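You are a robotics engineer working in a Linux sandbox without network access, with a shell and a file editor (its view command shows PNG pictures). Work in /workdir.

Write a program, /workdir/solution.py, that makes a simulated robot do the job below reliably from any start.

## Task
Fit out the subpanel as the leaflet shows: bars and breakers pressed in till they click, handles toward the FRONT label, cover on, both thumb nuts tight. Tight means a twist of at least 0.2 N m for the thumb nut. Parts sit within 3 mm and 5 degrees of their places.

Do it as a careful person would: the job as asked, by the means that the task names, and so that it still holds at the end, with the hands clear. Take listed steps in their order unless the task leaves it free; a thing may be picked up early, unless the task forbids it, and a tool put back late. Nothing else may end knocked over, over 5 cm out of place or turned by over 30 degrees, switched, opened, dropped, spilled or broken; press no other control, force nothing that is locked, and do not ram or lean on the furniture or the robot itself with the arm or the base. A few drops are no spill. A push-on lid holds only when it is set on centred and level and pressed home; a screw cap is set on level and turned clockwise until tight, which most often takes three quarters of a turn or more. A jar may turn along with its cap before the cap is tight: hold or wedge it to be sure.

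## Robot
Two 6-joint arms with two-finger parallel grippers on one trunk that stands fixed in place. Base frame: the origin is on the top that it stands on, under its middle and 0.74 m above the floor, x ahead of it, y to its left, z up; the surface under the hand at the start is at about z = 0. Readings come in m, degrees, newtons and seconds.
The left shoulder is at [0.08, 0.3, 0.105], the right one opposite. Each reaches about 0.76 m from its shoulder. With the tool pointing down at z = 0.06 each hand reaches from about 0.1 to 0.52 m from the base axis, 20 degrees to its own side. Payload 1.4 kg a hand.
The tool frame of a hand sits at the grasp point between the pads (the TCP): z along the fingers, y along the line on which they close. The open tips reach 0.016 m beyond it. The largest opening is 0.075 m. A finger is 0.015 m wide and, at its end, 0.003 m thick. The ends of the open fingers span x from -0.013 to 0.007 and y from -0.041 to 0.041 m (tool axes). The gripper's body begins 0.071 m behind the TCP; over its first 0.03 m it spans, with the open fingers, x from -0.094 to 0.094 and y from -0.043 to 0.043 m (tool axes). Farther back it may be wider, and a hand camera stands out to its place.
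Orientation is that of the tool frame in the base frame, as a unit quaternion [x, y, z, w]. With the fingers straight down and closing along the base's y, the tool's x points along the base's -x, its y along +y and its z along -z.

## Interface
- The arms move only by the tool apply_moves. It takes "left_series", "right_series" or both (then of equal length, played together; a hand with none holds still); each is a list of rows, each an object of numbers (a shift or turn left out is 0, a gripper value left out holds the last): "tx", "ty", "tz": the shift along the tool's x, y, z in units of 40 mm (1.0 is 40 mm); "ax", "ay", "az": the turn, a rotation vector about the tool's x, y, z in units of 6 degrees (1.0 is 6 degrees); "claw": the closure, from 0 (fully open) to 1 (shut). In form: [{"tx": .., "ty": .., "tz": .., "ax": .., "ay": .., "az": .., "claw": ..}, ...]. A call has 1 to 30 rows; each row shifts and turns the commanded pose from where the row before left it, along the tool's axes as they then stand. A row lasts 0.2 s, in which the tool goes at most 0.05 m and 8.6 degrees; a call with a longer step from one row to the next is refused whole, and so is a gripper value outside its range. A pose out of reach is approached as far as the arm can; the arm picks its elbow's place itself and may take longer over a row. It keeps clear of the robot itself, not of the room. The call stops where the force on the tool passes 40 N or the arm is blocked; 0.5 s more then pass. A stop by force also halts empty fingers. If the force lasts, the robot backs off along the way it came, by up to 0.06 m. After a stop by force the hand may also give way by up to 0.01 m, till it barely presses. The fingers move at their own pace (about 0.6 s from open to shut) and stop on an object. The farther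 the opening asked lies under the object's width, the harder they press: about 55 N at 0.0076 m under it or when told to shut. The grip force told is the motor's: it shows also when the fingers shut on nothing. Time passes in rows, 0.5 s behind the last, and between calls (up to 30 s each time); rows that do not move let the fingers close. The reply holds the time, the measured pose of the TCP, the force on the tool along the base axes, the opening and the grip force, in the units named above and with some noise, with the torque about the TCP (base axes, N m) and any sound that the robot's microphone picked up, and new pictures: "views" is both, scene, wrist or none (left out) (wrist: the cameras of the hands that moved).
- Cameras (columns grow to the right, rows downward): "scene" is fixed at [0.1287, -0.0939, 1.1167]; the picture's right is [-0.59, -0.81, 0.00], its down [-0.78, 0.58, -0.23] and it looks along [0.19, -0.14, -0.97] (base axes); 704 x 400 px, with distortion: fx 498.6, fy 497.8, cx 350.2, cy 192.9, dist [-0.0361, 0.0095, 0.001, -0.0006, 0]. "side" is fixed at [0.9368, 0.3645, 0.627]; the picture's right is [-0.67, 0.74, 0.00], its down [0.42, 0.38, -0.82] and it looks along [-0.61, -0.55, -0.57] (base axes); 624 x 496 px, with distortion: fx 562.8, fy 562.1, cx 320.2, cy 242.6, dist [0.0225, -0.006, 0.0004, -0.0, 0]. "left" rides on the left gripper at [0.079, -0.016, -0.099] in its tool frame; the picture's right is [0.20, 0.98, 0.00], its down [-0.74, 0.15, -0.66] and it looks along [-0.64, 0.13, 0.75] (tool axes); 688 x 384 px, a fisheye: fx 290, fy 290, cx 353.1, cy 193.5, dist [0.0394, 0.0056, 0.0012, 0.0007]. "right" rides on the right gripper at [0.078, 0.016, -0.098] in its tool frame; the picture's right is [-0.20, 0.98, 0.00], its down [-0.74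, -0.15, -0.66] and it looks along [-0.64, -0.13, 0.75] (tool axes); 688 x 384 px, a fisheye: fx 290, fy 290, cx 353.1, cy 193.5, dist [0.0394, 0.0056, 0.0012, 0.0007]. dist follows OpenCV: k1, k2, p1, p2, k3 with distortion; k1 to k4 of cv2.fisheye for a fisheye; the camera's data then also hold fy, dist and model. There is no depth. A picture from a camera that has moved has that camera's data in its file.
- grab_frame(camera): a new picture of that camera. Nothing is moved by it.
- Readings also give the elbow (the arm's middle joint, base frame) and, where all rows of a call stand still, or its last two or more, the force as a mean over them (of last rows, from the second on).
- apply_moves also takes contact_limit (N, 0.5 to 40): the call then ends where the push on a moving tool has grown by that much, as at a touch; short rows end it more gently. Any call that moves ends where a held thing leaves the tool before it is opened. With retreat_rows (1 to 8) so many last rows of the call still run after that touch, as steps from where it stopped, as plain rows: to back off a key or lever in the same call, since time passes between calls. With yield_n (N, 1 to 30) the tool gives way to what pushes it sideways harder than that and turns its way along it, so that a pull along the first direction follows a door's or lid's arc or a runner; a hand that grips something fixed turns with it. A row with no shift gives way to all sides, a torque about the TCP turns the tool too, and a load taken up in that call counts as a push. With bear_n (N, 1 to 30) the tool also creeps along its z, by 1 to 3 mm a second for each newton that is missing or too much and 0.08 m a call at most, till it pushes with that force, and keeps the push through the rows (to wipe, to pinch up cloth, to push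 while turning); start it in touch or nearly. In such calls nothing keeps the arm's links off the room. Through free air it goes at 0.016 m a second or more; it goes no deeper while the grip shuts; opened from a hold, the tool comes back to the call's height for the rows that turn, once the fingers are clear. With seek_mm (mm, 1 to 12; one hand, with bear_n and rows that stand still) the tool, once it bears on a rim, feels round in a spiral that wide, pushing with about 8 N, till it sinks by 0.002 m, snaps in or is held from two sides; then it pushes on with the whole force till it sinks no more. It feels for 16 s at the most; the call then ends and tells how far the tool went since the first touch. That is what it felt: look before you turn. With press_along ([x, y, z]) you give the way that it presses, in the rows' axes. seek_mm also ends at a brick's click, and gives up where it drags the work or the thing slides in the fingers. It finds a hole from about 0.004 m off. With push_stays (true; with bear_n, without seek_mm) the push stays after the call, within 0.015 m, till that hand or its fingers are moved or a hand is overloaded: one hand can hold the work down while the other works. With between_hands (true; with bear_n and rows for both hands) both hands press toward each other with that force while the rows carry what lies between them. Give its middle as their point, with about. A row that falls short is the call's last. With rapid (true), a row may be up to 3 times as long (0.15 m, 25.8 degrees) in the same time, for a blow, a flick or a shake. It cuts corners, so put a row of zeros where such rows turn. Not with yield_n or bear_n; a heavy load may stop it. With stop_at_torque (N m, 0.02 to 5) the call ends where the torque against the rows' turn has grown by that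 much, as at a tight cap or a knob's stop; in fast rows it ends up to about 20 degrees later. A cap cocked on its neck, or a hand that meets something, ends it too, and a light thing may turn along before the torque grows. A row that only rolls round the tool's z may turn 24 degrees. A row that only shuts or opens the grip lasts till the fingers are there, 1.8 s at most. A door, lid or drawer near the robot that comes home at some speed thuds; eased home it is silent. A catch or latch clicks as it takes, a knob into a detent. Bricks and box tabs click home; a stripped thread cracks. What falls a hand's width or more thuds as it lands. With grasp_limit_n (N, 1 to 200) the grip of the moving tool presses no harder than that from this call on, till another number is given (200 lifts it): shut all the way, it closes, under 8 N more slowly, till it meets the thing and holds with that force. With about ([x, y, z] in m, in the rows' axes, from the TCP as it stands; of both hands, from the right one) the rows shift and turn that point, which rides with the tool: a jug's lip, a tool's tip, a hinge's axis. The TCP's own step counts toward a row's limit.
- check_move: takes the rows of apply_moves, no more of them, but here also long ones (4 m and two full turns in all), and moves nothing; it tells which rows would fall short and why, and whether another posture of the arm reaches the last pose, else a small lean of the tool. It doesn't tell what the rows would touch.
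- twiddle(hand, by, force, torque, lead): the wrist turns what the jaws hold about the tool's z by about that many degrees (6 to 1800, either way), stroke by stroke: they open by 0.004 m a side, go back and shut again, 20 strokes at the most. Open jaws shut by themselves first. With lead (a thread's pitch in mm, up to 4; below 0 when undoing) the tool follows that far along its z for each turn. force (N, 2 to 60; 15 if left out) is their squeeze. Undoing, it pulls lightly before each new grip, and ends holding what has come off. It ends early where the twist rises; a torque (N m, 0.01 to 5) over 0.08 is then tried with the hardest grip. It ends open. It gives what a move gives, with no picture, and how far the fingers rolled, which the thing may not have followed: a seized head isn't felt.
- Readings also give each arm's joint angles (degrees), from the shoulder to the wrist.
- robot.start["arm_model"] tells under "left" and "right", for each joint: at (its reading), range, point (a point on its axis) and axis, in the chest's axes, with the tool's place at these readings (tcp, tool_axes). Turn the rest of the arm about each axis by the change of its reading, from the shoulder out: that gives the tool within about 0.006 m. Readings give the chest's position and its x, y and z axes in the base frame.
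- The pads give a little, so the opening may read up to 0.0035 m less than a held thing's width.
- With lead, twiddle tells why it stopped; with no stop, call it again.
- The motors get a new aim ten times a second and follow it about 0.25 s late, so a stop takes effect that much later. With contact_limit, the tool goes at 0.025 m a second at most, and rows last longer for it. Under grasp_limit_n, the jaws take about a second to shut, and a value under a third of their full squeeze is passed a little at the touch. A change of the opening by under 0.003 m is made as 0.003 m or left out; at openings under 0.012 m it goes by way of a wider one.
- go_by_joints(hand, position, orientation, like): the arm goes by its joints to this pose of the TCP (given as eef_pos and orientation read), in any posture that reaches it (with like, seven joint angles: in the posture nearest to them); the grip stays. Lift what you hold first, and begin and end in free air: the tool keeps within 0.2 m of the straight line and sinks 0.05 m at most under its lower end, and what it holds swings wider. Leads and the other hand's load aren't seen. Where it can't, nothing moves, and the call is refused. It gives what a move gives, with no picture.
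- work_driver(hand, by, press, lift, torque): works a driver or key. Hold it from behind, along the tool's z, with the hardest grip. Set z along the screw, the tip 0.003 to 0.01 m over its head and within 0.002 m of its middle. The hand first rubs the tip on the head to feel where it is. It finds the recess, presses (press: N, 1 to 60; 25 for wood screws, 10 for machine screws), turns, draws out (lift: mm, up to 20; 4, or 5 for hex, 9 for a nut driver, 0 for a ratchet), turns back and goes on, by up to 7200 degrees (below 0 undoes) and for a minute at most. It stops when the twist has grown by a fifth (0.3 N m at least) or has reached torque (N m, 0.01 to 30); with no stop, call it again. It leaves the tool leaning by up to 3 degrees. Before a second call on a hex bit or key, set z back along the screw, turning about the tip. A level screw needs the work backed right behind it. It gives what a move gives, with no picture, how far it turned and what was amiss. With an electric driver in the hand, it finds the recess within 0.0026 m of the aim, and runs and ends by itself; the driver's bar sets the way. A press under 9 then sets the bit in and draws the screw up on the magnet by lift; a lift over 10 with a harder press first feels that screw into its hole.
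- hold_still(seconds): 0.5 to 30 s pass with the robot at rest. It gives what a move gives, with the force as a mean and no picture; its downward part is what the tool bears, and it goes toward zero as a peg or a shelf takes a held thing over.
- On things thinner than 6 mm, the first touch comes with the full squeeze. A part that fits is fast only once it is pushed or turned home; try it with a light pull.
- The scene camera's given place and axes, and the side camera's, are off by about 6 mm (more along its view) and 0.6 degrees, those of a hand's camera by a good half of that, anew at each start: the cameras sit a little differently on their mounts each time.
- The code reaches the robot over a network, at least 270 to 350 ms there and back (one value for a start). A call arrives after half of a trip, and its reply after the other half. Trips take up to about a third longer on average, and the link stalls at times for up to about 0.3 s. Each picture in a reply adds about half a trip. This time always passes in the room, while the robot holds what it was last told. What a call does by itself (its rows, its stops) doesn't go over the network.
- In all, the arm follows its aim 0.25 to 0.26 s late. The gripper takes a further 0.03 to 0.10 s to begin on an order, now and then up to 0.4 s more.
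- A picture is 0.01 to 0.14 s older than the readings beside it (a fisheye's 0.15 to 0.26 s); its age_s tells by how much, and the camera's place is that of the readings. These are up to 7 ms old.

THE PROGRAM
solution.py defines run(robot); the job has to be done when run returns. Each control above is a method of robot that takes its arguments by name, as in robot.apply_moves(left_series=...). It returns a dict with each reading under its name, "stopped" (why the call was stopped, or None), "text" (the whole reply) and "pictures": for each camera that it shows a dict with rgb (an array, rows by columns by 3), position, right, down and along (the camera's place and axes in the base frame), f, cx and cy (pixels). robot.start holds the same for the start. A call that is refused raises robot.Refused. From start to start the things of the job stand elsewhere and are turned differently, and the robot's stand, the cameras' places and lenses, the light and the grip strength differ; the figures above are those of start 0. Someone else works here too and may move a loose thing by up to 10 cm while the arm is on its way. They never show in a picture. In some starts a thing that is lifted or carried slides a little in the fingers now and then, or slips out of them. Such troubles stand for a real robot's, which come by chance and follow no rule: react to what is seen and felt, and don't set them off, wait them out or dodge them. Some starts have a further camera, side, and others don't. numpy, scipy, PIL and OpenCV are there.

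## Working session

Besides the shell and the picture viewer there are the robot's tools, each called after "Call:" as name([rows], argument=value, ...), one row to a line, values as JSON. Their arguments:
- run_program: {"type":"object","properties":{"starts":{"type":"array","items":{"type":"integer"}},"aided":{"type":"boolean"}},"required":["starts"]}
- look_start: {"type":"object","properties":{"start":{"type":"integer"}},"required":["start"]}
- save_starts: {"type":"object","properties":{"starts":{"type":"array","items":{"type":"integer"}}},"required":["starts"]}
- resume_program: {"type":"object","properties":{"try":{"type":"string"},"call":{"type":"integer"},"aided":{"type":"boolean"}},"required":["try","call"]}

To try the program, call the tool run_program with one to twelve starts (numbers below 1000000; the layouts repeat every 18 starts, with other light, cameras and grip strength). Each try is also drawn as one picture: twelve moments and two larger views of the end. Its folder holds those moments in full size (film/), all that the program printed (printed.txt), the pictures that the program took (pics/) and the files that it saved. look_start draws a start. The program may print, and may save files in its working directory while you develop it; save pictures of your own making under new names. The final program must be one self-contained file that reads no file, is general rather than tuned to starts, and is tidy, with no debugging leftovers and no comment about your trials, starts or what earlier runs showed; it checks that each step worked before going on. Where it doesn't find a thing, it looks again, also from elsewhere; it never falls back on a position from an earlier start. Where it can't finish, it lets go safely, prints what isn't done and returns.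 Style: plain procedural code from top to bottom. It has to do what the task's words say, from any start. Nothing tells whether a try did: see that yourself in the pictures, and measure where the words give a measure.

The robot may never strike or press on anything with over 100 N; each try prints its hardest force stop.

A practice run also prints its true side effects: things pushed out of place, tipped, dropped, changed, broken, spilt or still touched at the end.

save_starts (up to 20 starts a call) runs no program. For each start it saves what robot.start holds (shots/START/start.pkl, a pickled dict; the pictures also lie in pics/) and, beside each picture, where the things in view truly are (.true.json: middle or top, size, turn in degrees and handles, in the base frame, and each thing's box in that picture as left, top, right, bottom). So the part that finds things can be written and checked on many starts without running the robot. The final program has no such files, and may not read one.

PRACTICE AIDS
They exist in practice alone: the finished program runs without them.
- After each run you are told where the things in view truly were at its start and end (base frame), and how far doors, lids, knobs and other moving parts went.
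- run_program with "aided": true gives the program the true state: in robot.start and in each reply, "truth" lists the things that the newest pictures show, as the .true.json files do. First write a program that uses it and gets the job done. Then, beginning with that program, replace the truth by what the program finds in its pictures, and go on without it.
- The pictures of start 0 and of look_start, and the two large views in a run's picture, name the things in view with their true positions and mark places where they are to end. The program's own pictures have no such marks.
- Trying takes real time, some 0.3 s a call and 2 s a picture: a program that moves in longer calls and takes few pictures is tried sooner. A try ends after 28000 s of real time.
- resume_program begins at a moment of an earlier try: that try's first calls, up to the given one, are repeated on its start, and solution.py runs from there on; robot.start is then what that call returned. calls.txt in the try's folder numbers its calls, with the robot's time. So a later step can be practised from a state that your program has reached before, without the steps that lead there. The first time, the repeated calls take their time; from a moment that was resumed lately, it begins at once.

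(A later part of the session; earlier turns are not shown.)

```bash
cd /workdir; cat src/55_* src/60_* src/70_*
```

```text
# ---------------------------------------------------------------- moving

UNLOADED = np.zeros(6)
DOWNWARD = np.array([0, 0, -1.0, 0, 0, 0])


class Setback(Exception):
    """A step did not go as planned."""


def claw_for(width):
    return float(np.clip(1 - width / 0.075, 0, 1))


def lose(thing):
    """Give up a thing's place, and keep above wherever it may be till the table has been surveyed again."""
    around = np.c_[circle(0.13 + thing["shape"]["radius"], 12) + where(thing)[:2, 3], np.full(12, 0.08)]
    room.update(fixed=np.maximum(room["fixed"], draw_blocks([around])), surveyed=False)
    for other in things:
        other["lost"] |= other is thing or other["parent"] is thing
    for arm in arms.values():
        if arm["holds"] is thing:
            arm["holds"] = None
            reset_frame(thing, None, where(thing), MODEL_ERROR)


def follow(arm, reply, lost_aim=False):
    """Take in a reply. Where the robot has dropped the pose that it was told, aim on from where it stands."""
    take_readings(reply)
    if reply["stopped"] or lost_aim:
        arm["aim"] = read_tool(reply, arm["hand"])
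    elif "out of reach" in reply["text"]:
        arm["aim"] = forward(arm["hand"], arm["joints"] + arm["sag"])
    if arm["holds"] and arm["width"] < 0.5 * arm["held width"]:
        lose(arm["holds"])
        raise Setback("a part has slipped out of the fingers")


def send(robot, arm, aims, claw=None, still=0, **options):
    """Command the tool through these poses, one row each. Returns the last reply, with all that was heard."""
    rows, heard = [], ""
    for aim in [*aims, *[aims[-1] if len(aims) else arm["aim"]] * still]:
        twist = to_twist(inv(arm["aim"]) @ aim)
        rows.append(dict(zip(("tx", "ty", "tz", "ax", "ay", "az"),
                             map(float, np.r_[twist[:3] / 0.04, np.degrees(twist[3:]) / 6]))))
        arm["aim"] = aim
    if claw is not None:
        rows[0]["claw"] = claw
    while rows:
        now, rows = rows[:30], rows[30:]
        reply = robot.apply_moves(**{arm["hand"] + "_series": now}, **options)
        follow(arm, reply)
        heard += "".join(line for line in reply["text"].splitlines() if line.startswith("heard"))
        if reply["stopped"] or "out of reach" in reply["text"]:
            break
    return {**reply, "heard": heard}


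def paced(arm, commands, step):
    """Poses for joint commands, spaced evenly by at most a step a row and eased at both ends."""
    start = inverse(arm["hand"], arm["aim"])
    path = np.r_[[start if np.isfinite(start).all() else arm["joints"]], commands]
    path = np.concatenate([path[:1]] + [np.linspace(a, b, int(np.abs(b - a).max() / 3) + 2)[1:]
                                        for a, b in zip(path, path[1:])])
    poses = forward(arm["hand"], path)
    moves = np.array([apart(a, b) for a, b in zip(poses, poses[1:])])
    length = np.r_[0, np.cumsum(np.maximum(moves[:, 0] / step, moves[:, 1] / min(7.5, 400 * step)) + 1e-9)]
    strides = np.r_[0.5, np.ones(int(length[-1])), 0.5, 0.2]
    marks = np.cumsum(strides) / strides.sum() * length[-1]
    return forward(arm["hand"], np.array([np.interp(marks, length, column) for column in path.T]).T)


def move(robot, arm, way, step=0.035, load=None, **options):
    """Take the joints through these readings, making up for their sag and friction.

    With load (force and torque about the TCP in base axes, one or one for each reading) the tool bears on what
    it touches. Without, it is in free air, and how far it falls short is remembered as sag.
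    """
    way = np.atleast_2d(way)
    heading = np.clip(np.diff(np.r_[[arm["joints"]], way], axis=0) / 0.04, -1, 1)
    commands = way + arm["sag"] + STICTION * heading
    if load is not None:
        commands = commands + load @ jacobian(arm["hand"], way[-1]) / STIFFNESS
    commands = np.clip(commands, JOINT_LOW + (0, 0, 15, 0, 0, 0) + 0.3, JOINT_HIGH - 0.3)
    reply = send(robot, arm, paced(arm, commands, step), **options)
    if load is None and not reply["stopped"]:
        miss = commands[-1] - STICTION * heading[-1] - arm["sag"] - arm["joints"]
        arm["sag"] = np.clip(arm["sag"] + miss * np.abs(heading[-1]), -5, 5)
    return reply


def glide(robot, arm, goal, step=0.012, **options):
    """Move the tool straight to a pose."""
    way = joints_for(arm, between(where(arm), goal))
    if room_in_joints(way[-1]) < -2:
        raise Setback("a pose is out of reach")
    return move(robot, arm, way[np.isfinite(way).all(1)], step, **options)


def lift(robot, arm, rise, **options):
    """Raise the tool straight up, leaning it only as far as the joints demand."""
    here = where(arm)
    way = [raised(arm, here, height) for height in np.linspace(0, rise, int(rise / 0.012) + 2)[1:]]
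    return move(robot, arm, [joints for joints in way if joints is not None] or arm["joints"], 0.015, **options)


def travel(robot, arm, goal, rise=0.0, **options):
    """Take the tool to a pose, or to so much above it, by a way that is clear of everything."""
    way = find_way(arm, goal, rise)
    if way is None:
        raise Setback("no clear way was found")
    reply = move(robot, arm, way, **options)
    if reply["stopped"]:
        raise Setback("the arm was stopped on its way: " + str(reply["stopped"]))
    if apart(where(arm), tool_at(arm, way[-1]))[0] > 0.04:
        raise Setback("the arm did not get to where it was sent")
    return reply


def slack_of(thing):
    """How far a thing may have slid, in the fingers or on what it rests on, since it was last seen."""
    if is_held(thing):
        return about_tcp(thing["pose"], 3, 0.3, 3, 1, 6, 1)
    turn = 0.01 if is_round(thing["kind"], where(thing)) else 0.25 / thing["shape"]["radius"]
    return on_table(where(thing), 4, turn) + spread(1, 1, 1.5, turn / 4, turn / 4, 0.01)


def is_central(thing, camera):
    """Whether a thing lies well within a hand camera's view."""
    x, y, z = transform(relative(thing, camera)[0], thing["shape"]["middle"])
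    return abs(x) < 1.3 * z + thing["shape"]["radius"] / 3 and abs(y) < 0.6 * z + thing["shape"]["radius"] / 3


def look(robot, arm, wanted=()):
    """Take a picture with the hand's camera and learn from all that it shows. Returns it and the wanted fits."""
    picture = send(robot, arm, [], still=1, views="wrist")["pictures"][arm["hand"]]
    camera = cameras[arm["hand"]]
    if not arm["holds"] and arm["width"] > 0.01:
        sight(picture, camera, arm)
    fits = [sight(picture, camera, thing, slack_of(thing)) for thing in wanted]
    others = [t for t in things if not t["lost"] and not any(t is w for w in wanted) and is_central(t, camera)]
    for thing in sorted(others, key=lambda t: norm(relative(t, camera)[0][:3, 3]) / t["shape"]["radius"])[:4 - len(wanted)]:
        sight(picture, camera, thing)
    return picture, fits


# ---------------------------------------------------------------- grasps and seats

FINGERTIP = 0.0156
BARS = ("brass", "silver")


def depth_inside(shape, points):
    """How deep the deepest of the points lies in a shape; negative if all are outside."""
    return max(-(points @ s["planes"][:, :3].T + s["planes"][:, 3]).max(1).min() for s in shape["solids"])


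def grasps_about(kind, pinch, width, tilts, depths, final=-1):
    """Grasps that close along the y axis of a frame in the part, tilted about it, each as deep as it may go.

    Those tilted by no more than final will do to set the part into its seat.
    """
    grasps, opening = [], min(width + 0.017, 0.075)
    fingers = hand_points("right", opening)
    for tilt, flip in itertools.product(tilts, (0, 180)):
        for depth in depths if abs(tilt) < 20 or kind in PAINT else depths[-1:]:
            pose = pinch @ spin(Y, tilt) @ spin(Z, flip) @ DOWN @ shift(z=depth / 1000 - FINGERTIP)
            if depth_inside(SHAPES[kind], transform(pose, fingers)) < -0.0019:
                grasps.append({"pose": pose, "width": width, "opening": opening, "final": abs(tilt) <= final})
                break
    return grasps


def grasps_for(kind):
    steep = [s * t for s in (-1, 1) for t in (10, 20, 30, 36, 42, 48, 55)]
    if kind in PAINT:
        width = 2 * SHAPES[kind]["points"][:, X].max()
        nose = grasps_about(kind, shift(z=0.0505), 0.044, [0, *steep, -70, 70, -90, 90], (8, 7, 6, 5, 4), 0)
        for grasp in nose[:2]:  # off the middle, so that the fingers' flare clears the next breaker
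            grasp["pose"] = grasp["pose"] @ shift(0.003)
        flanks = grasps_about(kind, shift(z=0.03) @ spin(Z, 90), width, range(-180, 180, 45), (6,))
        for s, (y, height) in itertools.product((-1, 1), ((0.014, 0.056), (0.0315, 0.04), (-0.0315, 0.04))):
            pinch = shift(s * (width / 2 - 0.0118), y, height / 2) @ spin(X, 90) @ spin(Y, s * 90)
            flanks += grasps_about(kind, pinch, height, (0, -25, 25), (5,))
        return nose + flanks
    if kind == "nut":
        return [grasp for turn in range(0, 180, 30) for grasp in grasps_about(
            kind, shift(z=0.01) @ spin(Z, turn), 0.025, (0, -12, 12, -24, 24, -45, 45, -135, 135, 180), (5, 3), 0)]
    if kind == "cover":
        return [grasp for y in (-0.0585, 0.0585)
                for grasp in grasps_about(kind, shift(0, y, 0.011), 0.012, (0,), (5,), 0)]
    return (grasps_about(kind, shift(z=0.009), 0.01, [0, *steep, -140, 140, 180], (4, 2), 30)
            + grasps_about(kind, shift(0.0055, 0, 0.0082) @ spin(X, 90), 0.0165,
                           [side + t for side in (0, 180) for t in (0, *steep)], (3, 0)))


def list_seats():
    """Where each part belongs in the enclosure, in the order of the leaflet's steps."""
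    places = [("brass", 0, shift(-0.03, -0.062, 0.0302)), ("silver", 0, shift(0.03, 0.062, 0.0302))]
    slots = 0
    for colour in BREAKER_ROW:
        wide = 2 if colour == "green" else 1
        places.append((colour, 1, shift((slots + wide / 2 - 6) * SLOT_PITCH / 1000, 0, 0.01)))
        slots += wide
    places += [("cover", 2, shift(z=0.052)), ("nut", 3, shift(-0.15, -0.064, 0.055)), ("nut", 3, shift(0.15, 0.064, 0.055))]
    return [{"kind": kind, "step": step, "pose": pose, "part": None, "done": False, "failures": []}
            for kind, step, pose in places]


GRASPS = {kind: [{**grasp, "number": number} for number, grasp in enumerate(grasps_for(kind))]
          for kind in SHAPES if kind != "enclosure"}


# ---------------------------------------------------------------- surveying the table

PARKED = np.array([130.0, 10.0, 78.0, 65.0, 0.0, 0.0])
UNSEEN_HEIGHT = 0.15


def parked_joints(arm):
    return PARKED * (SIDE[arm["hand"]], 1, 1, 1, 1, 1)


def is_parked(arm):
    return np.abs(arm["joints"] - parked_joints(arm)).max() < 15


def park(robot, arm):
    """Fold an arm up and swing it aside, out of the other's way and out of the scene camera's sight."""
    if not is_parked(arm):
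        travel(robot, arm, tool_at(arm, parked_joints(arm)))


def take_turn(robot, arm):
    """Clear the table for one arm."""
    for other in arms.values():
        if other is not arm:
            park(robot, other)


def map_clutter(view):
    """Heights to keep above: over what the scene picture shows but no known thing explains, and over the robot's feet."""
    spots = MAP_CORNER + CELL * np.stack(np.indices(MAP_SIZE), -1)
    numbers = pixel_numbers(view, np.pad(spots, ((0, 0), (0, 0), (0, 1))))
    shown, known = view["shown"][numbers], (view["body"] >= 0)[numbers]
    odd = (np.maximum(view["odd"], busy(view))[numbers] > 0.75) & (spots[..., X] > 0.07)
    near_half = np.abs(spots[:, 0, X] - 0.2) < 0.25
    bare = (known | (misfit(view["seen"], np.multiply(TABLE, 1.3)) < 0.3)[numbers]) & shown
    rows = np.flatnonzero(bare[near_half].sum(0) > 0.5 * shown[near_half].sum(0))
    odd[:, :rows.min() + 5] = odd[:, rows.max() - 5:] = False
    odd &= widen(known.astype(np.uint8), 0.014) == 0
    _, pieces, sizes, _ = cv2.connectedComponentsWithStats(odd.astype(np.uint8))
    odd &= (sizes[:, cv2.CC_STAT_AREA] * CELL ** 2 > 1.5e-4)[pieces]
    solid_parts = 1 - widen(1 - widen(odd.astype(np.uint8), 0.026), 0.026)
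    inward = cv2.distanceTransform(solid_parts, cv2.DIST_L2, 3) * CELL
    heights = np.minimum(0.09 + 1.5 * inward, 0.3) * solid_parts
    heights = np.maximum(heights, UNSEEN_HEIGHT * (~shown & (spots[..., X] > 0.25)))
    feet = [np.c_[circle(0.06, 12) + POLE, np.full(12, 0.6)]]
    for hand in SIDE:
        feet += [np.c_[circle(0.03, 12) + shoulder(hand)[:2], np.full(12, 0.14)],
                 box((0, 90), 300 * SIDE[hand] + np.array([-105, 105]), (0, 12), BLACK)["points"]]
    room["fixed"] = np.maximum(heights, draw_blocks(feet)).astype(np.float32)


def overview(robot):
    """Park both arms and take in the whole table from the scene camera."""
    for arm in arms.values():
        park(robot, arm)
    picture = robot.grab_frame(camera="scene")["pictures"]["scene"]
    for thing in things:
        if not thing["lost"]:
            sight(picture, cameras["scene"], thing)
    view = compare(picture, cameras["scene"])
    find(view, ["enclosure"], places_around((0.35, 0), (0.3, 0.65), 0.01))
    find(view, ["cover"], places_around((0.35, 0), (0.3, 0.65), 0.005))
    map_clutter(view)
    return view


def viewpoint(arm, place, roll):
    """A clear pose of the tool that aims at a place from about a hand's length, as upright as can be; or None."""
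    outward = place[:2] - shoulder(arm["hand"])[:2]
    heading = spin(Z, np.degrees(np.arctan2(outward[1], outward[0])))
    leans, turns, gaps = (a.ravel() for a in np.meshgrid(np.arange(0.0, 56, 4), (0, -30, 30, -60, 60), (0.11, 0.14, 0.18)))
    poses = shift(*place[:2], 0.02) @ heading @ spin(Y, -leans) @ spin(Z, roll + turns) @ DOWN @ shift(z=-gaps)
    joints = joints_for(arm, poses)
    clear = headroom(widen(height_map(), 0.025), poses, hand_points(arm["hand"], arm["width"])) > 0.015
    clear &= self_clearance(arm, joints, hand_points(arm["hand"], arm["width"])) > 0.02
    cost = np.where(clear & (room_in_joints(joints) > 2), leans + np.abs(turns) / 3 + 200 * gaps, np.inf)
    return poses[cost.argmin()] if np.isfinite(cost.min()) else None


def visit(robot, arm, place, roll):
    """Take a picture of a place with a hand's camera; None if the arm can't get there."""
    pose = viewpoint(arm, place, roll)
    if pose is None or find_way(arm, pose) is None:
        return None
    take_turn(robot, arm)
    travel(robot, arm, pose)
    return look(robot, arm)[0]


def enclosure():
    return next((t for t in things if t["kind"] == "enclosure" and not t["lost"]), None)


def inspect(robot, place, roll):
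    """Look for missing things around a place with a hand's camera."""
    for arm in sorted(arms.values(), key=lambda a: norm(place - shoulder(a["hand"])[:2])):
        picture = visit(robot, arm, place, roll)
        if picture:
            find(compare(picture, cameras[arm["hand"]]), missing_kinds(), places_around(place, 0.15, 0.004))
            return


def calibrate(robot):
    """Let each arm see the enclosure from three sides, which tells the filter how that arm errs."""
    for hand, arm in arms.items():
        for along, roll in ((0.1, 0), (0.05, 60), (0.12, -60)):
            visit(robot, arm, transform(where(enclosure()), (-SIDE[hand] * along, 0, 0)), roll)


def survey(robot):
    """Find whatever is missing: follow the scene camera's leads with a hand's camera, then comb the table."""
    view = overview(robot)
    for attempt, roll in enumerate((0, 60, -60)):
        if not missing_kinds():
            break
        middle = np.array([0.3, -0.1])
        if enclosure():
            middle = where(enclosure())[:2, 3]
            if not room["calibrated"]:
                calibrate(robot)
                room["calibrated"] = True
        guesses = all_guesses(view, missing_kinds(), places_around((0.33, 0), (0.28, 0.7), 0.005))
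        leads = [(g["pose"][:2, 3], g["kind"], g["score"]) for g in guesses]
        if attempt:
            leads += [(place, None, 0) for place in places_around(middle + (0.05, 0.06), (0.19, 0.42), 0.125)]
        visited = []
        for place, kind, _ in sorted(leads, key=lambda lead: 3 * max(norm(lead[0] - middle), 0.3) - lead[2]):
            known = [where(t)[:2, 3] for t in things if not t["lost"] and not t["seated"]]
            fresh = all(norm(place - p) > 0.07 for p in visited) and all(norm(place - p) > 0.03 for p in known)
            if fresh and len(visited) < 12 + 10 * attempt and (kind in missing_kinds() if kind else missing_kinds()):
                inspect(robot, place, roll)
                visited.append(place)
        view = overview(robot)
    room["surveyed"] = True
```

```bash
cd /workdir; cat src/75_* src/80_*
```

```text
# ---------------------------------------------------------------- planning
# A part goes to its seat at once where one grasp suits both ends. Else it is first set down, turned,
# tipped up or nearer, as often as it takes.

BAR_CORNER = np.array([0.04, 0.0049, 0.0])
SKEWS = np.array([0.0, -6, 6, -12, 12, -18, 18])


def leading_corner(seat):
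    """Signs in x and y of the corner with which a bar goes first into its pockets; it faces the breakers."""
    return np.array([1.0, -np.sign(seat["pose"][Y, 3]), 0.0])


def tipped(seat, pitch, roll, inset=(0, 0, 0), yaw=0.0):
    """A bar's pose in the enclosure, tipped up about its leading corner, which lies so far inside and above its place."""
    signs = leading_corner(seat)
    corner = BAR_CORNER * signs
    return (seat["pose"] @ shift(*corner + np.multiply(inset, (0, 0, 1) - signs)) @ spin(Z, yaw * signs[Y])
            @ spin(Y, pitch) @ spin(X, -roll * signs[Y]) @ shift(*-corner))


def way_in(seat):
    """Poses in the enclosure through which a part has to pass."""
    if seat["kind"] in BARS:
        return [seat["pose"], tipped(seat, 6, 15, (0, 0, 0.02))]
    if seat["kind"] == "nut":
        return [seat["pose"] @ shift(z=0.025), seat["pose"] @ spin(Z, -120)]
    return [seat["pose"], seat["pose"] @ shift(z=0.06 if seat["kind"] in PAINT else 0.03)]


def seat_goals(part):
    """The open seats for a part, each with every turn in which it may sit there."""
    turns = {"nut": range(0, 360, 30), "brass": (0, 180), "silver": (0, 180)}.get(part["kind"], (0,))
    if part["kind"] == "cover":
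        turns = (180 * ((inv(where(enclosure())) @ where(part))[X, X] < 0),)
    return [{"seat": seat, "turn": spin(Z, turn)} for seat in seats if seat["kind"] == part["kind"] and not seat["part"]
            for turn in turns]


def resting_places(part):
    """Poses in which a part could be set down: on free spots among places where things have been seen to stand."""
    ground = np.array(room["ground"] + [shoulder(hand)[:2] for hand in SIDE])
    table = widen(draw_blocks([np.c_[ground, np.ones(len(ground))]]), 0.03) > 0
    clearance = cv2.distanceTransform((table & (height_map(part) == 0)).astype(np.uint8), cv2.DIST_L2, 5) * CELL
    spots = places_around((0.33, 0), (0.2, 0.7), 0.01)
    reach = np.min([norm(spots - shoulder(hand)[:2], axis=1) for hand in SIDE], 0)
    merits = np.minimum(clearance[cells(spots)], 0.09) - norm(spots - where(part)[:2, 3], axis=1) / 20
    merits[(clearance[cells(spots)] < part["shape"]["radius"] + 0.008) | (reach < 0.15) | (reach > 0.45)] = -1
    chosen = []
    while len(chosen) < 30 and merits.max() > -1:
        chosen.append(spots[merits.argmax()])
        merits[norm(spots - chosen[-1], axis=1) < 0.045] = -1
    return np.array([shift(*spot) @ spin(Z, yaw) @ stance for spot in chosen for yaw in range(0, 360, 20)
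                     for stance in STANCES[part["kind"]]]).reshape(-1, 4, 4)


def obstacles(part):
    """Height maps with ever wider margins, each with the cost of cutting into it."""
    heights = height_map(part)
    return [(widen(heights, margin), price) for margin, price in ((0.003, np.inf), (0.007, 0.8), (0.014, 0.3))]


def tool_costs(arm, poses, points, maps, elbow_room=0.015):
    """What it costs to have the hand at these poses: more where it is cramped, infinite where it can't be."""
    costs = np.where(np.abs(poses[:, Z, Y]) < 0.35, np.arccos(np.clip(-poses[:, Z, Z], -1, 1)) / 2, np.inf)
    costs[poses[:, Z, 3] + (poses[:, Z, :3] @ points.T).min(1) < 0.001] = np.inf
    fine = np.flatnonzero(np.isfinite(costs))
    if len(fine):
        joints = joints_for(arm, poses[fine])
        spare = room_in_joints(joints)
        costs[fine] += np.where(spare > 1.5, 0.008 * np.maximum(12 - spare, 0) ** 2, np.inf)
        fine, joints = fine[spare > 1.5], joints[spare > 1.5]
        spare = self_clearance(arm, joints, points) - elbow_room
        costs[fine] += np.where(spare > 0, 70 * np.maximum(0.02 - spare, 0), np.inf)
        for heights, price in maps:
            gaps = np.minimum(headroom(heights, poses[fine], points), arm_headroom(arm, joints, heights))
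            costs[fine[gaps < 0.001]] += price
    return costs


def table_costs(arm, grasp, poses, maps):
    """What it costs to take up or set down a part at each of these poses with a grasp."""
    return tool_costs(arm, poses @ grasp["pose"], hand_points(arm["hand"], grasp["opening"]), maps)


def seat_costs(arm, grasp, goals, maps):
    """What it costs to put a part into each of these seats with a grasp."""
    if not grasp["final"] or not goals:
        return np.full(len(goals), np.inf)
    poses = where(enclosure()) @ np.array([[pose @ goal["turn"] for pose in way_in(goal["seat"])] for goal in goals])
    points = hand_points(arm["hand"], grasp["width"])
    costs = tool_costs(arm, poses.reshape(-1, 4, 4) @ grasp["pose"], points[points[:, Z] < -0.03], maps, -0.005)
    reach = norm(poses[:, 0, :2, 3] - shoulder(arm["hand"])[:2], axis=1)
    tried = [penalty(goal["seat"], arm, grasp) for goal in goals]
    return costs.reshape(len(goals), -1).max(1) + 2 * np.abs(reach - 0.25) + tried


def penalty(subject, arm, grasp):
    """What speaks against an arm and a grasp, where they have failed with this part or seat before."""
    return sum(0.3 * (hand == arm["hand"]) * (1 + 2 * (number == grasp["number"])) for hand, number in subject["failures"])


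def skewed(grasp):
    """The grasp, and the same with the fingers leaning sideways; shutting them then rolls the part into line."""
    return grasp["pose"] @ shift(z=0.011) @ spin(X, SKEWS) @ shift(z=-0.011 - np.abs(SKEWS) * 1e-4)


def plan_for(part, at_once):
    """The cheapest way to begin with a part: its arm, its grasp, and what is left to do from each resting place."""
    maps, goals = obstacles(part), seat_goals(part)
    ways = [(arm, grasp) for arm in arms.values() for grasp in GRASPS[part["kind"]] if grasp["final"] or not at_once]
    places = np.zeros((0, 4, 4)) if at_once else resting_places(part)
    resting = np.array([table_costs(arm, grasp, places, maps) for arm, grasp in ways])
    onward = seating = np.array([seat_costs(arm, grasp, goals, maps).min(initial=np.inf) for arm, grasp in ways])
    for _ in range(4):
        left_to_do = 1.2 + (resting + onward[:, None]).min(0)
        onward = np.minimum(seating, (resting + left_to_do).min(1, initial=np.inf))
    picking = np.array([table_costs(arm, {**grasp, "pose": skewed(grasp)}, where(part), maps) + np.abs(SKEWS) / 12
                        + penalty(part, arm, grasp) + 0.3 * is_parked(arm) for arm, grasp in ways])
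    totals = picking + onward[:, None]
    way, skew = np.unravel_index(totals.argmin(), totals.shape)
    arm, grasp = ways[way]
    return {"cost": totals.min(), "part": part, "arm": arm, "grasp": grasp, "approach": skewed(grasp)[skew],
            "places": places, "left to do": left_to_do}


def choose_plan(parts):
    """The plan to follow next for one of these parts; None if no hand can get at any of them."""
    plans = [plan_for(part, at_once=True) for part in parts]
    if min(plan["cost"] for plan in plans) > 1.5:
        plans = [plan_for(part, at_once=False) for part in parts]
    best = min(plans, key=lambda plan: plan["cost"])
    return best if np.isfinite(best["cost"]) else None


def choose_goal(plan):
    """Where to take the part as it lies in the fingers: a seat with its turn, or else a pose on the table."""
    arm, part = plan["arm"], plan["part"]
    grasp = {**plan["grasp"], "pose": inv(part["pose"])}
    distance, angle = apart(grasp["pose"], plan["grasp"]["pose"])
    grasp["final"] &= distance < 0.008 and angle < 15
    goals, maps = seat_goals(part), obstacles(part)
    costs = np.r_[seat_costs(arm, grasp, goals, maps), table_costs(arm, grasp, plan["places"], maps) + plan["left to do"]]
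    if not np.isfinite(costs.min(initial=np.inf)):
        raise Setback("the part lies badly in the fingers")
    best = costs.argmin()
    return goals[best] if best < len(goals) else {"seat": None, "pose": plan["places"][best - len(goals)]}


# ---------------------------------------------------------------- picking up and setting down

FULL_GRIP = 200


def confirm(robot, arm, wanted):
    """Look, and make sure that these things are where they are thought to be."""
    for _ in range(2):
        picture, fits = look(robot, arm, wanted)
        strays = [thing for thing, fit in zip(wanted, fits) if not (fit and fit["good"])]
        if not strays:
            return picture
    if not is_held(strays[0]):
        lose(strays[0])
    raise Setback(f"the {strays[0]['kind']} part is not seen where it should be")


def settle_on(robot, arm, goal):
    """Go down the last stretch to a pose, and make up for it if the arm comes to rest short of it."""
    glide(robot, arm, goal, 0.006, load=UNLOADED)
    if 0.0015 < (where(arm) - goal)[Z, 3] < 0.007:
        glide(robot, arm, goal @ inv(where(arm)) @ goal, 0.006, load=UNLOADED)
    if apart(where(arm), goal)[0] > 0.007:
        raise Setback("the fingers did not get round the part")


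def close_on(robot, arm, part, grasp, limit=FULL_GRIP):
    """Shut the fingers on a part, which centres it between them, and check by their opening that they have it."""
    send(robot, arm, [], claw=1.0, still=2, grasp_limit_n=limit)
    if not -0.005 < arm["width"] - grasp["width"] < 0.003:
        raise Setback(f"the fingers did not close on the {part['kind']} part as they should")
    pose = from_twist(to_twist(inv(where(arm)) @ where(part) @ grasp["pose"]) * (1, 0, 1, 0, 1, 0)) @ inv(grasp["pose"])
    reset_frame(part, arm, pose, about_tcp(pose, 1.5, 0.3, 1.5, 1.5, 2, 0.4))
    arm.update({"holds": part, "held width": arm["width"]})


def open_up(robot, arm, gap, parent=None):
    """Take the load off the arm and let go; the part then rests on the table, or in its parent."""
    part, arm["holds"] = arm["holds"], None
    move(robot, arm, arm["joints"], load=UNLOADED)
    pose = where(part)
    send(robot, arm, [], claw=claw_for(arm["width"] + gap), still=2, grasp_limit_n=FULL_GRIP)
    reset_frame(part, parent, inv(where(parent)) @ pose, spread(1.5, 1.5, 1.5, 1.5, 1.5, 1.5))


def pick(robot, plan):
    """Fetch a part as planned, looking at it from above, from near by and in the fingers."""
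    arm, part, grasp = plan["arm"], plan["part"], plan["grasp"]
    take_turn(robot, arm)
    goal = where(part) @ plan["approach"]
    clear = -headroom(widen(height_map(), 0.012), goal[None], hand_points(arm["hand"], grasp["opening"]))[0] + 0.012
    travel(robot, arm, goal, max(clear, 0.045), claw=claw_for(grasp["opening"]), grasp_limit_n=FULL_GRIP)
    confirm(robot, arm, [part])
    for rise in (0.04, 0.018)[int(clear < 0.06):]:
        hover(robot, arm, where(part) @ plan["approach"], rise)
        confirm(robot, arm, [part])
    settle_on(robot, arm, where(part) @ plan["approach"])
    close_on(robot, arm, part, grasp)
    lift(robot, arm, 0.03)
    confirm(robot, arm, [part])


def hover(robot, arm, goal, rise):
    """Move the tool straight to so much above a pose."""
    joints = raised(arm, goal, rise)
    if joints is None:
        raise Setback("a pose is out of reach")
    move(robot, arm, joints, 0.012)


def rest_on_table(part):
    """Take it that a part which was let go has settled into the stance nearest to its pose."""
    pose = where(part)
    stance = max(STANCES[part["kind"]], key=lambda s: s[Z, :3] @ pose[Z, :3])
    pose = levelled(pose, stance)
    reset_frame(part, None, pose, on_table(pose, 2, 0.01 if is_round(part["kind"], pose) else 3))


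def set_down(robot, arm, pose):
    """Set the held part on the table in this pose and check that it stays so."""
    part = arm["holds"]
    travel(robot, arm, pose @ inv(part["pose"]), 0.025)
    look(robot, arm, [part])
    glide(robot, arm, shift(z=0.006) @ pose @ inv(part["pose"]), 0.008)
    glide(robot, arm, pose @ inv(part["pose"]), 0.004, load=2.5 * DOWNWARD)
    open_up(robot, arm, 0.018)
    rest_on_table(part)
    lift(robot, arm, 0.04)
    confirm(robot, arm, [part])


# ---------------------------------------------------------------- fitting the parts in

def tool_for(arm, pose):
    """The tool's pose, or poses, that give the held part this pose in the enclosure."""
    return where(enclosure()) @ pose @ inv(arm["holds"]["pose"])


def offset_from(part, pose):
    """The twist from a pose in the enclosure to a part, in the enclosure's axes."""
    at = shift(*pose[:3, 3])
    return to_twist(inv(where(enclosure()) @ at) @ where(part) @ inv(pose) @ at)


def line_up(robot, arm, pose, rises, tolerance):
    """Bring the held part down over a pose in the enclosure, looking at both at each of these heights."""
    part = arm["holds"]
    travel(robot, arm, tool_for(arm, pose), rises[0])
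    confirm(robot, arm, [part, enclosure()])
    for higher, rise in zip(rises, rises[1:]):
        for attempt in range(4):
            if attempt:
                glide(robot, arm, tool_for(arm, shift(z=min(higher, rise + 0.012)) @ pose), 0.008)
            glide(robot, arm, tool_for(arm, shift(z=rise) @ pose), 0.008)
            confirm(robot, arm, [part, enclosure()])
            miss = offset_from(part, shift(z=rise) @ pose)
            if norm(miss[:2]) + part["shape"]["radius"] * abs(miss[5]) / 2 < tolerance * (1 + attempt / 3):
                break
        if miss[Z] > 0.008:
            raise Setback(f"something is in the way of the {part['kind']} part")


def bear_on(robot, arm, poses, force, point=(0, 0, 0), step=0.005):
    """Take the held part through poses in the enclosure while a point of it pushes with a force along its axes."""
    poses = np.reshape(poses, (-1, 4, 4))
    tools, base = tool_for(arm, poses), where(enclosure())
    force = np.tile(base[:3, :3] @ force, (len(poses), 1))
    levers = transform(base @ poses, [point])[:, 0] - tools[:, :3, 3]
    return move(robot, arm, joints_for(arm, tools), step, load=np.c_[force, np.cross(levers, force)], still=1)


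def clicked(reply):
    return "snap" in reply["heard"] or "click" in reply["heard"]


def press_home(robot, arm, pose, heard=False):
    """Push the held part into its seat, harder and harder, till it clicks; without a click, try it with a pull."""
    for force in (12, 22, 30, 37):
        reply = bear_on(robot, arm, pose, (0, 0, -force))
        heard |= clicked(reply)
        if heard or reply["stopped"]:
            break
    bear_on(robot, arm, pose, (0, 0, 0))
    if not heard:
        bear_on(robot, arm, shift(z=0.004) @ pose, (0, 0, 3))
        confirm(robot, arm, [arm["holds"], enclosure()])
        if offset_from(arm["holds"], pose)[Z] > 0.002:
            raise Setback(f"the {arm['holds']['kind']} part did not click in")


def fit_breaker(robot, arm, seat, turn):
    line_up(robot, arm, seat["pose"], (0.075, 0.06, 0.02), 0.0014)
    glide(robot, arm, tool_for(arm, seat["pose"]), 0.004, load=UNLOADED)
    press_home(robot, arm, seat["pose"])


def fit_bar(robot, arm, seat, turn):
    """The pockets leave no play, so one corner goes in first, is slid against their walls, and the rest follows."""
    signs = leading_corner(seat)
    corner = transform(turn, BAR_CORNER * signs)
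    line_up(robot, arm, tipped(seat, 6, 15, (0.003, 0.002, 0)) @ turn, (0.04, 0.02, 0.009), 0.0015)
    stages = [([tipped(seat, 6, 15, (0.003, 0.002, 0.003))], (0, 0, 3), corner),
              ([tipped(seat, 6, 15, (0.003, 0.0005, 0.001))], (0, 2.2, 3), corner),
              ([tipped(seat, 6, 15, (0, 0.0005, 0.001))], (2.2, 2.2, 3), corner),
              ([tipped(seat, pitch, 15, (0, 0.0005, 0.001), 0.7) for pitch in (4, 2, 0)], (2.2, 2.2, 3), corner / 2),
              ([tipped(seat, 0, roll) for roll in (15, 10, 5, 0)], (1.1, 2.2, 5), (0, 0, 0))]
    heard = [clicked(bear_on(robot, arm, np.array(poses) @ turn, force * (signs - (0, 0, 1)), point))
             for poses, force, point in stages]
    press_home(robot, arm, seat["pose"] @ turn, any(heard))


def fit_cover(robot, arm, seat, turn):
    pose = seat["pose"] @ turn
    line_up(robot, arm, pose, (0.05, 0.038, 0.02), 0.0015)
    bear_on(robot, arm, [shift(z=0.01) @ pose, pose], (0, 0, 0))
    bear_on(robot, arm, pose, (0, 0, -6), inv(arm["holds"]["pose"])[:3, 3] * (1, 1, 0))


def joined(shape, part, pose):
    """A shape with a part built into it."""
    return assemble(shape["solids"] + [solid(1000 * transform(pose, s["points"]), s["colour"]) for s in part["solids"]])


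def fit_in(robot, arm, seat, turn):
    """Put the held part into its seat, let go, and look whether it sits there."""
    part, pose = arm["holds"], seat["pose"] @ turn
    {"cover": fit_cover, "brass": fit_bar, "silver": fit_bar}.get(seat["kind"], fit_breaker)(robot, arm, seat, turn)
    open_up(robot, arm, 0.009 if seat["kind"] in BARS else 0.013, enclosure())
    lift(robot, arm, 0.04)
    look(robot, arm, [part, enclosure()])
    miss = offset_from(part, pose)
    if norm(miss[:3]) > 0.003 or part["shape"]["radius"] * norm(miss[3:]) > 0.004:
        raise Setback(f"the {part['kind']} part does not sit in its place")
    SHAPES["enclosure"] = joined(SHAPES["enclosure"], part["shape"], pose)
    seat.update(part=part, done=True)
    part["seated"] = True
    if seat["kind"] != "cover":
        enclosure()["shape"] = SHAPES["enclosure"]
        things[:] = [thing for thing in things if thing is not part]


# ---------------------------------------------------------------- the thumb nuts

NUT_GRASP = GRASPS["nut"][0]
NUT_PERCH = 0.0065
TIGHT = 0.35


def around_stud(arm, seat, height, start, end):
    """Joint readings that roll the tool about a stud, clockwise from above, between two readings of its last joint."""
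    axis = where(enclosure()) @ seat["pose"] @ shift(z=height)
    angles = np.arange(360.0, -360, -5)
    joints = joints_for(arm, axis @ spin(Z, angles) @ NUT_GRASP["pose"])
    first = np.nanargmin(np.abs(joints[:72, 5] - start))
    count = np.argmax((joints[first:, 5] > end) | (room_in_joints(joints[first:]) < 1))
    return joints[first:first + max(count, 1)]


def start_nut(robot, arm, seat, turn):
    """Set the held nut on its stud and give it a first turn, so that it can't fall off."""
    nut, pose = arm["holds"], seat["pose"] @ turn
    line_up(robot, arm, pose, (0.045, 0.028, 0.016), 0.001)
    bear_on(robot, arm, shift(z=NUT_PERCH) @ pose, (0, 0, -5))
    bear_on(robot, arm, shift(z=NUT_PERCH) @ pose @ spin(Z, -np.arange(0.0, 121, 5)), (0, 0, -5), step=0.03)
    bear_on(robot, arm, shift(z=NUT_PERCH + 0.004) @ pose @ spin(Z, -120), (0, 0, 3))
    confirm(robot, arm, [nut, enclosure()])
    miss = offset_from(nut, pose)
    if miss[Z] > NUT_PERCH + 0.002 or norm(miss[:2]) > 0.003:
        raise Setback("the nut did not take on its stud")
    open_up(robot, arm, 0.012, enclosure())
    reset_frame(nut, enclosure(), seat["pose"] @ shift(z=miss[Z]), spread(0.3, 0.3, 1, 0.3, 0.3, 0.01))
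    nut["seated"], seat["part"] = True, nut


def run_down(robot, arm, seat):
    """Turn a nut down its stud, stroke by stroke, till it resists; the fingers are left on it."""
    nut = seat["part"]
    for _ in range(24):
        height = nut["pose"][Z, 3] - seat["pose"][Z, 3]
        move(robot, arm, around_stud(arm, seat, height, -100, arm["joints"][5])[::-1], 0.03)
        loosen(nut, spread(0.1, 0.1, 0.8, 0.1, 0.1, 0.01))
        confirm(robot, arm, [nut])
        stroke = around_stud(arm, seat, nut["pose"][Z, 3] - seat["pose"][Z, 3], -100, 90)
        send(robot, arm, [], claw=1.0, still=1, grasp_limit_n=12)
        if move(robot, arm, stroke, 0.03, load=2 * DOWNWARD, stop_at_torque=0.12)["stopped"]:
            return
        send(robot, arm, [], claw=claw_for(0.036), still=2)
    raise Setback("the nut does not run down")


def tighten(robot, arm, seat):
    """Run a nut down and twist it on till it stands still under a tight twist."""
    run_down(robot, arm, seat)
    send(robot, arm, [], claw=1.0, still=1, grasp_limit_n=40)
    twist = 0.15
    for _ in range(12):
        before = arm["joints"][5]
        reply = move(robot, arm, arm["joints"], load=np.array([0, 0, 0, 0, 0, -twist]), still=2)
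        if reply[arm["hand"] + "_wrist_torque"][Z] > TIGHT:
            seat["done"] = True
            break
        twist += 0.07
    move(robot, arm, arm["joints"], load=UNLOADED)
    send(robot, arm, [], claw=claw_for(0.04), still=2, grasp_limit_n=FULL_GRIP)
    lift(robot, arm, 0.03)
```

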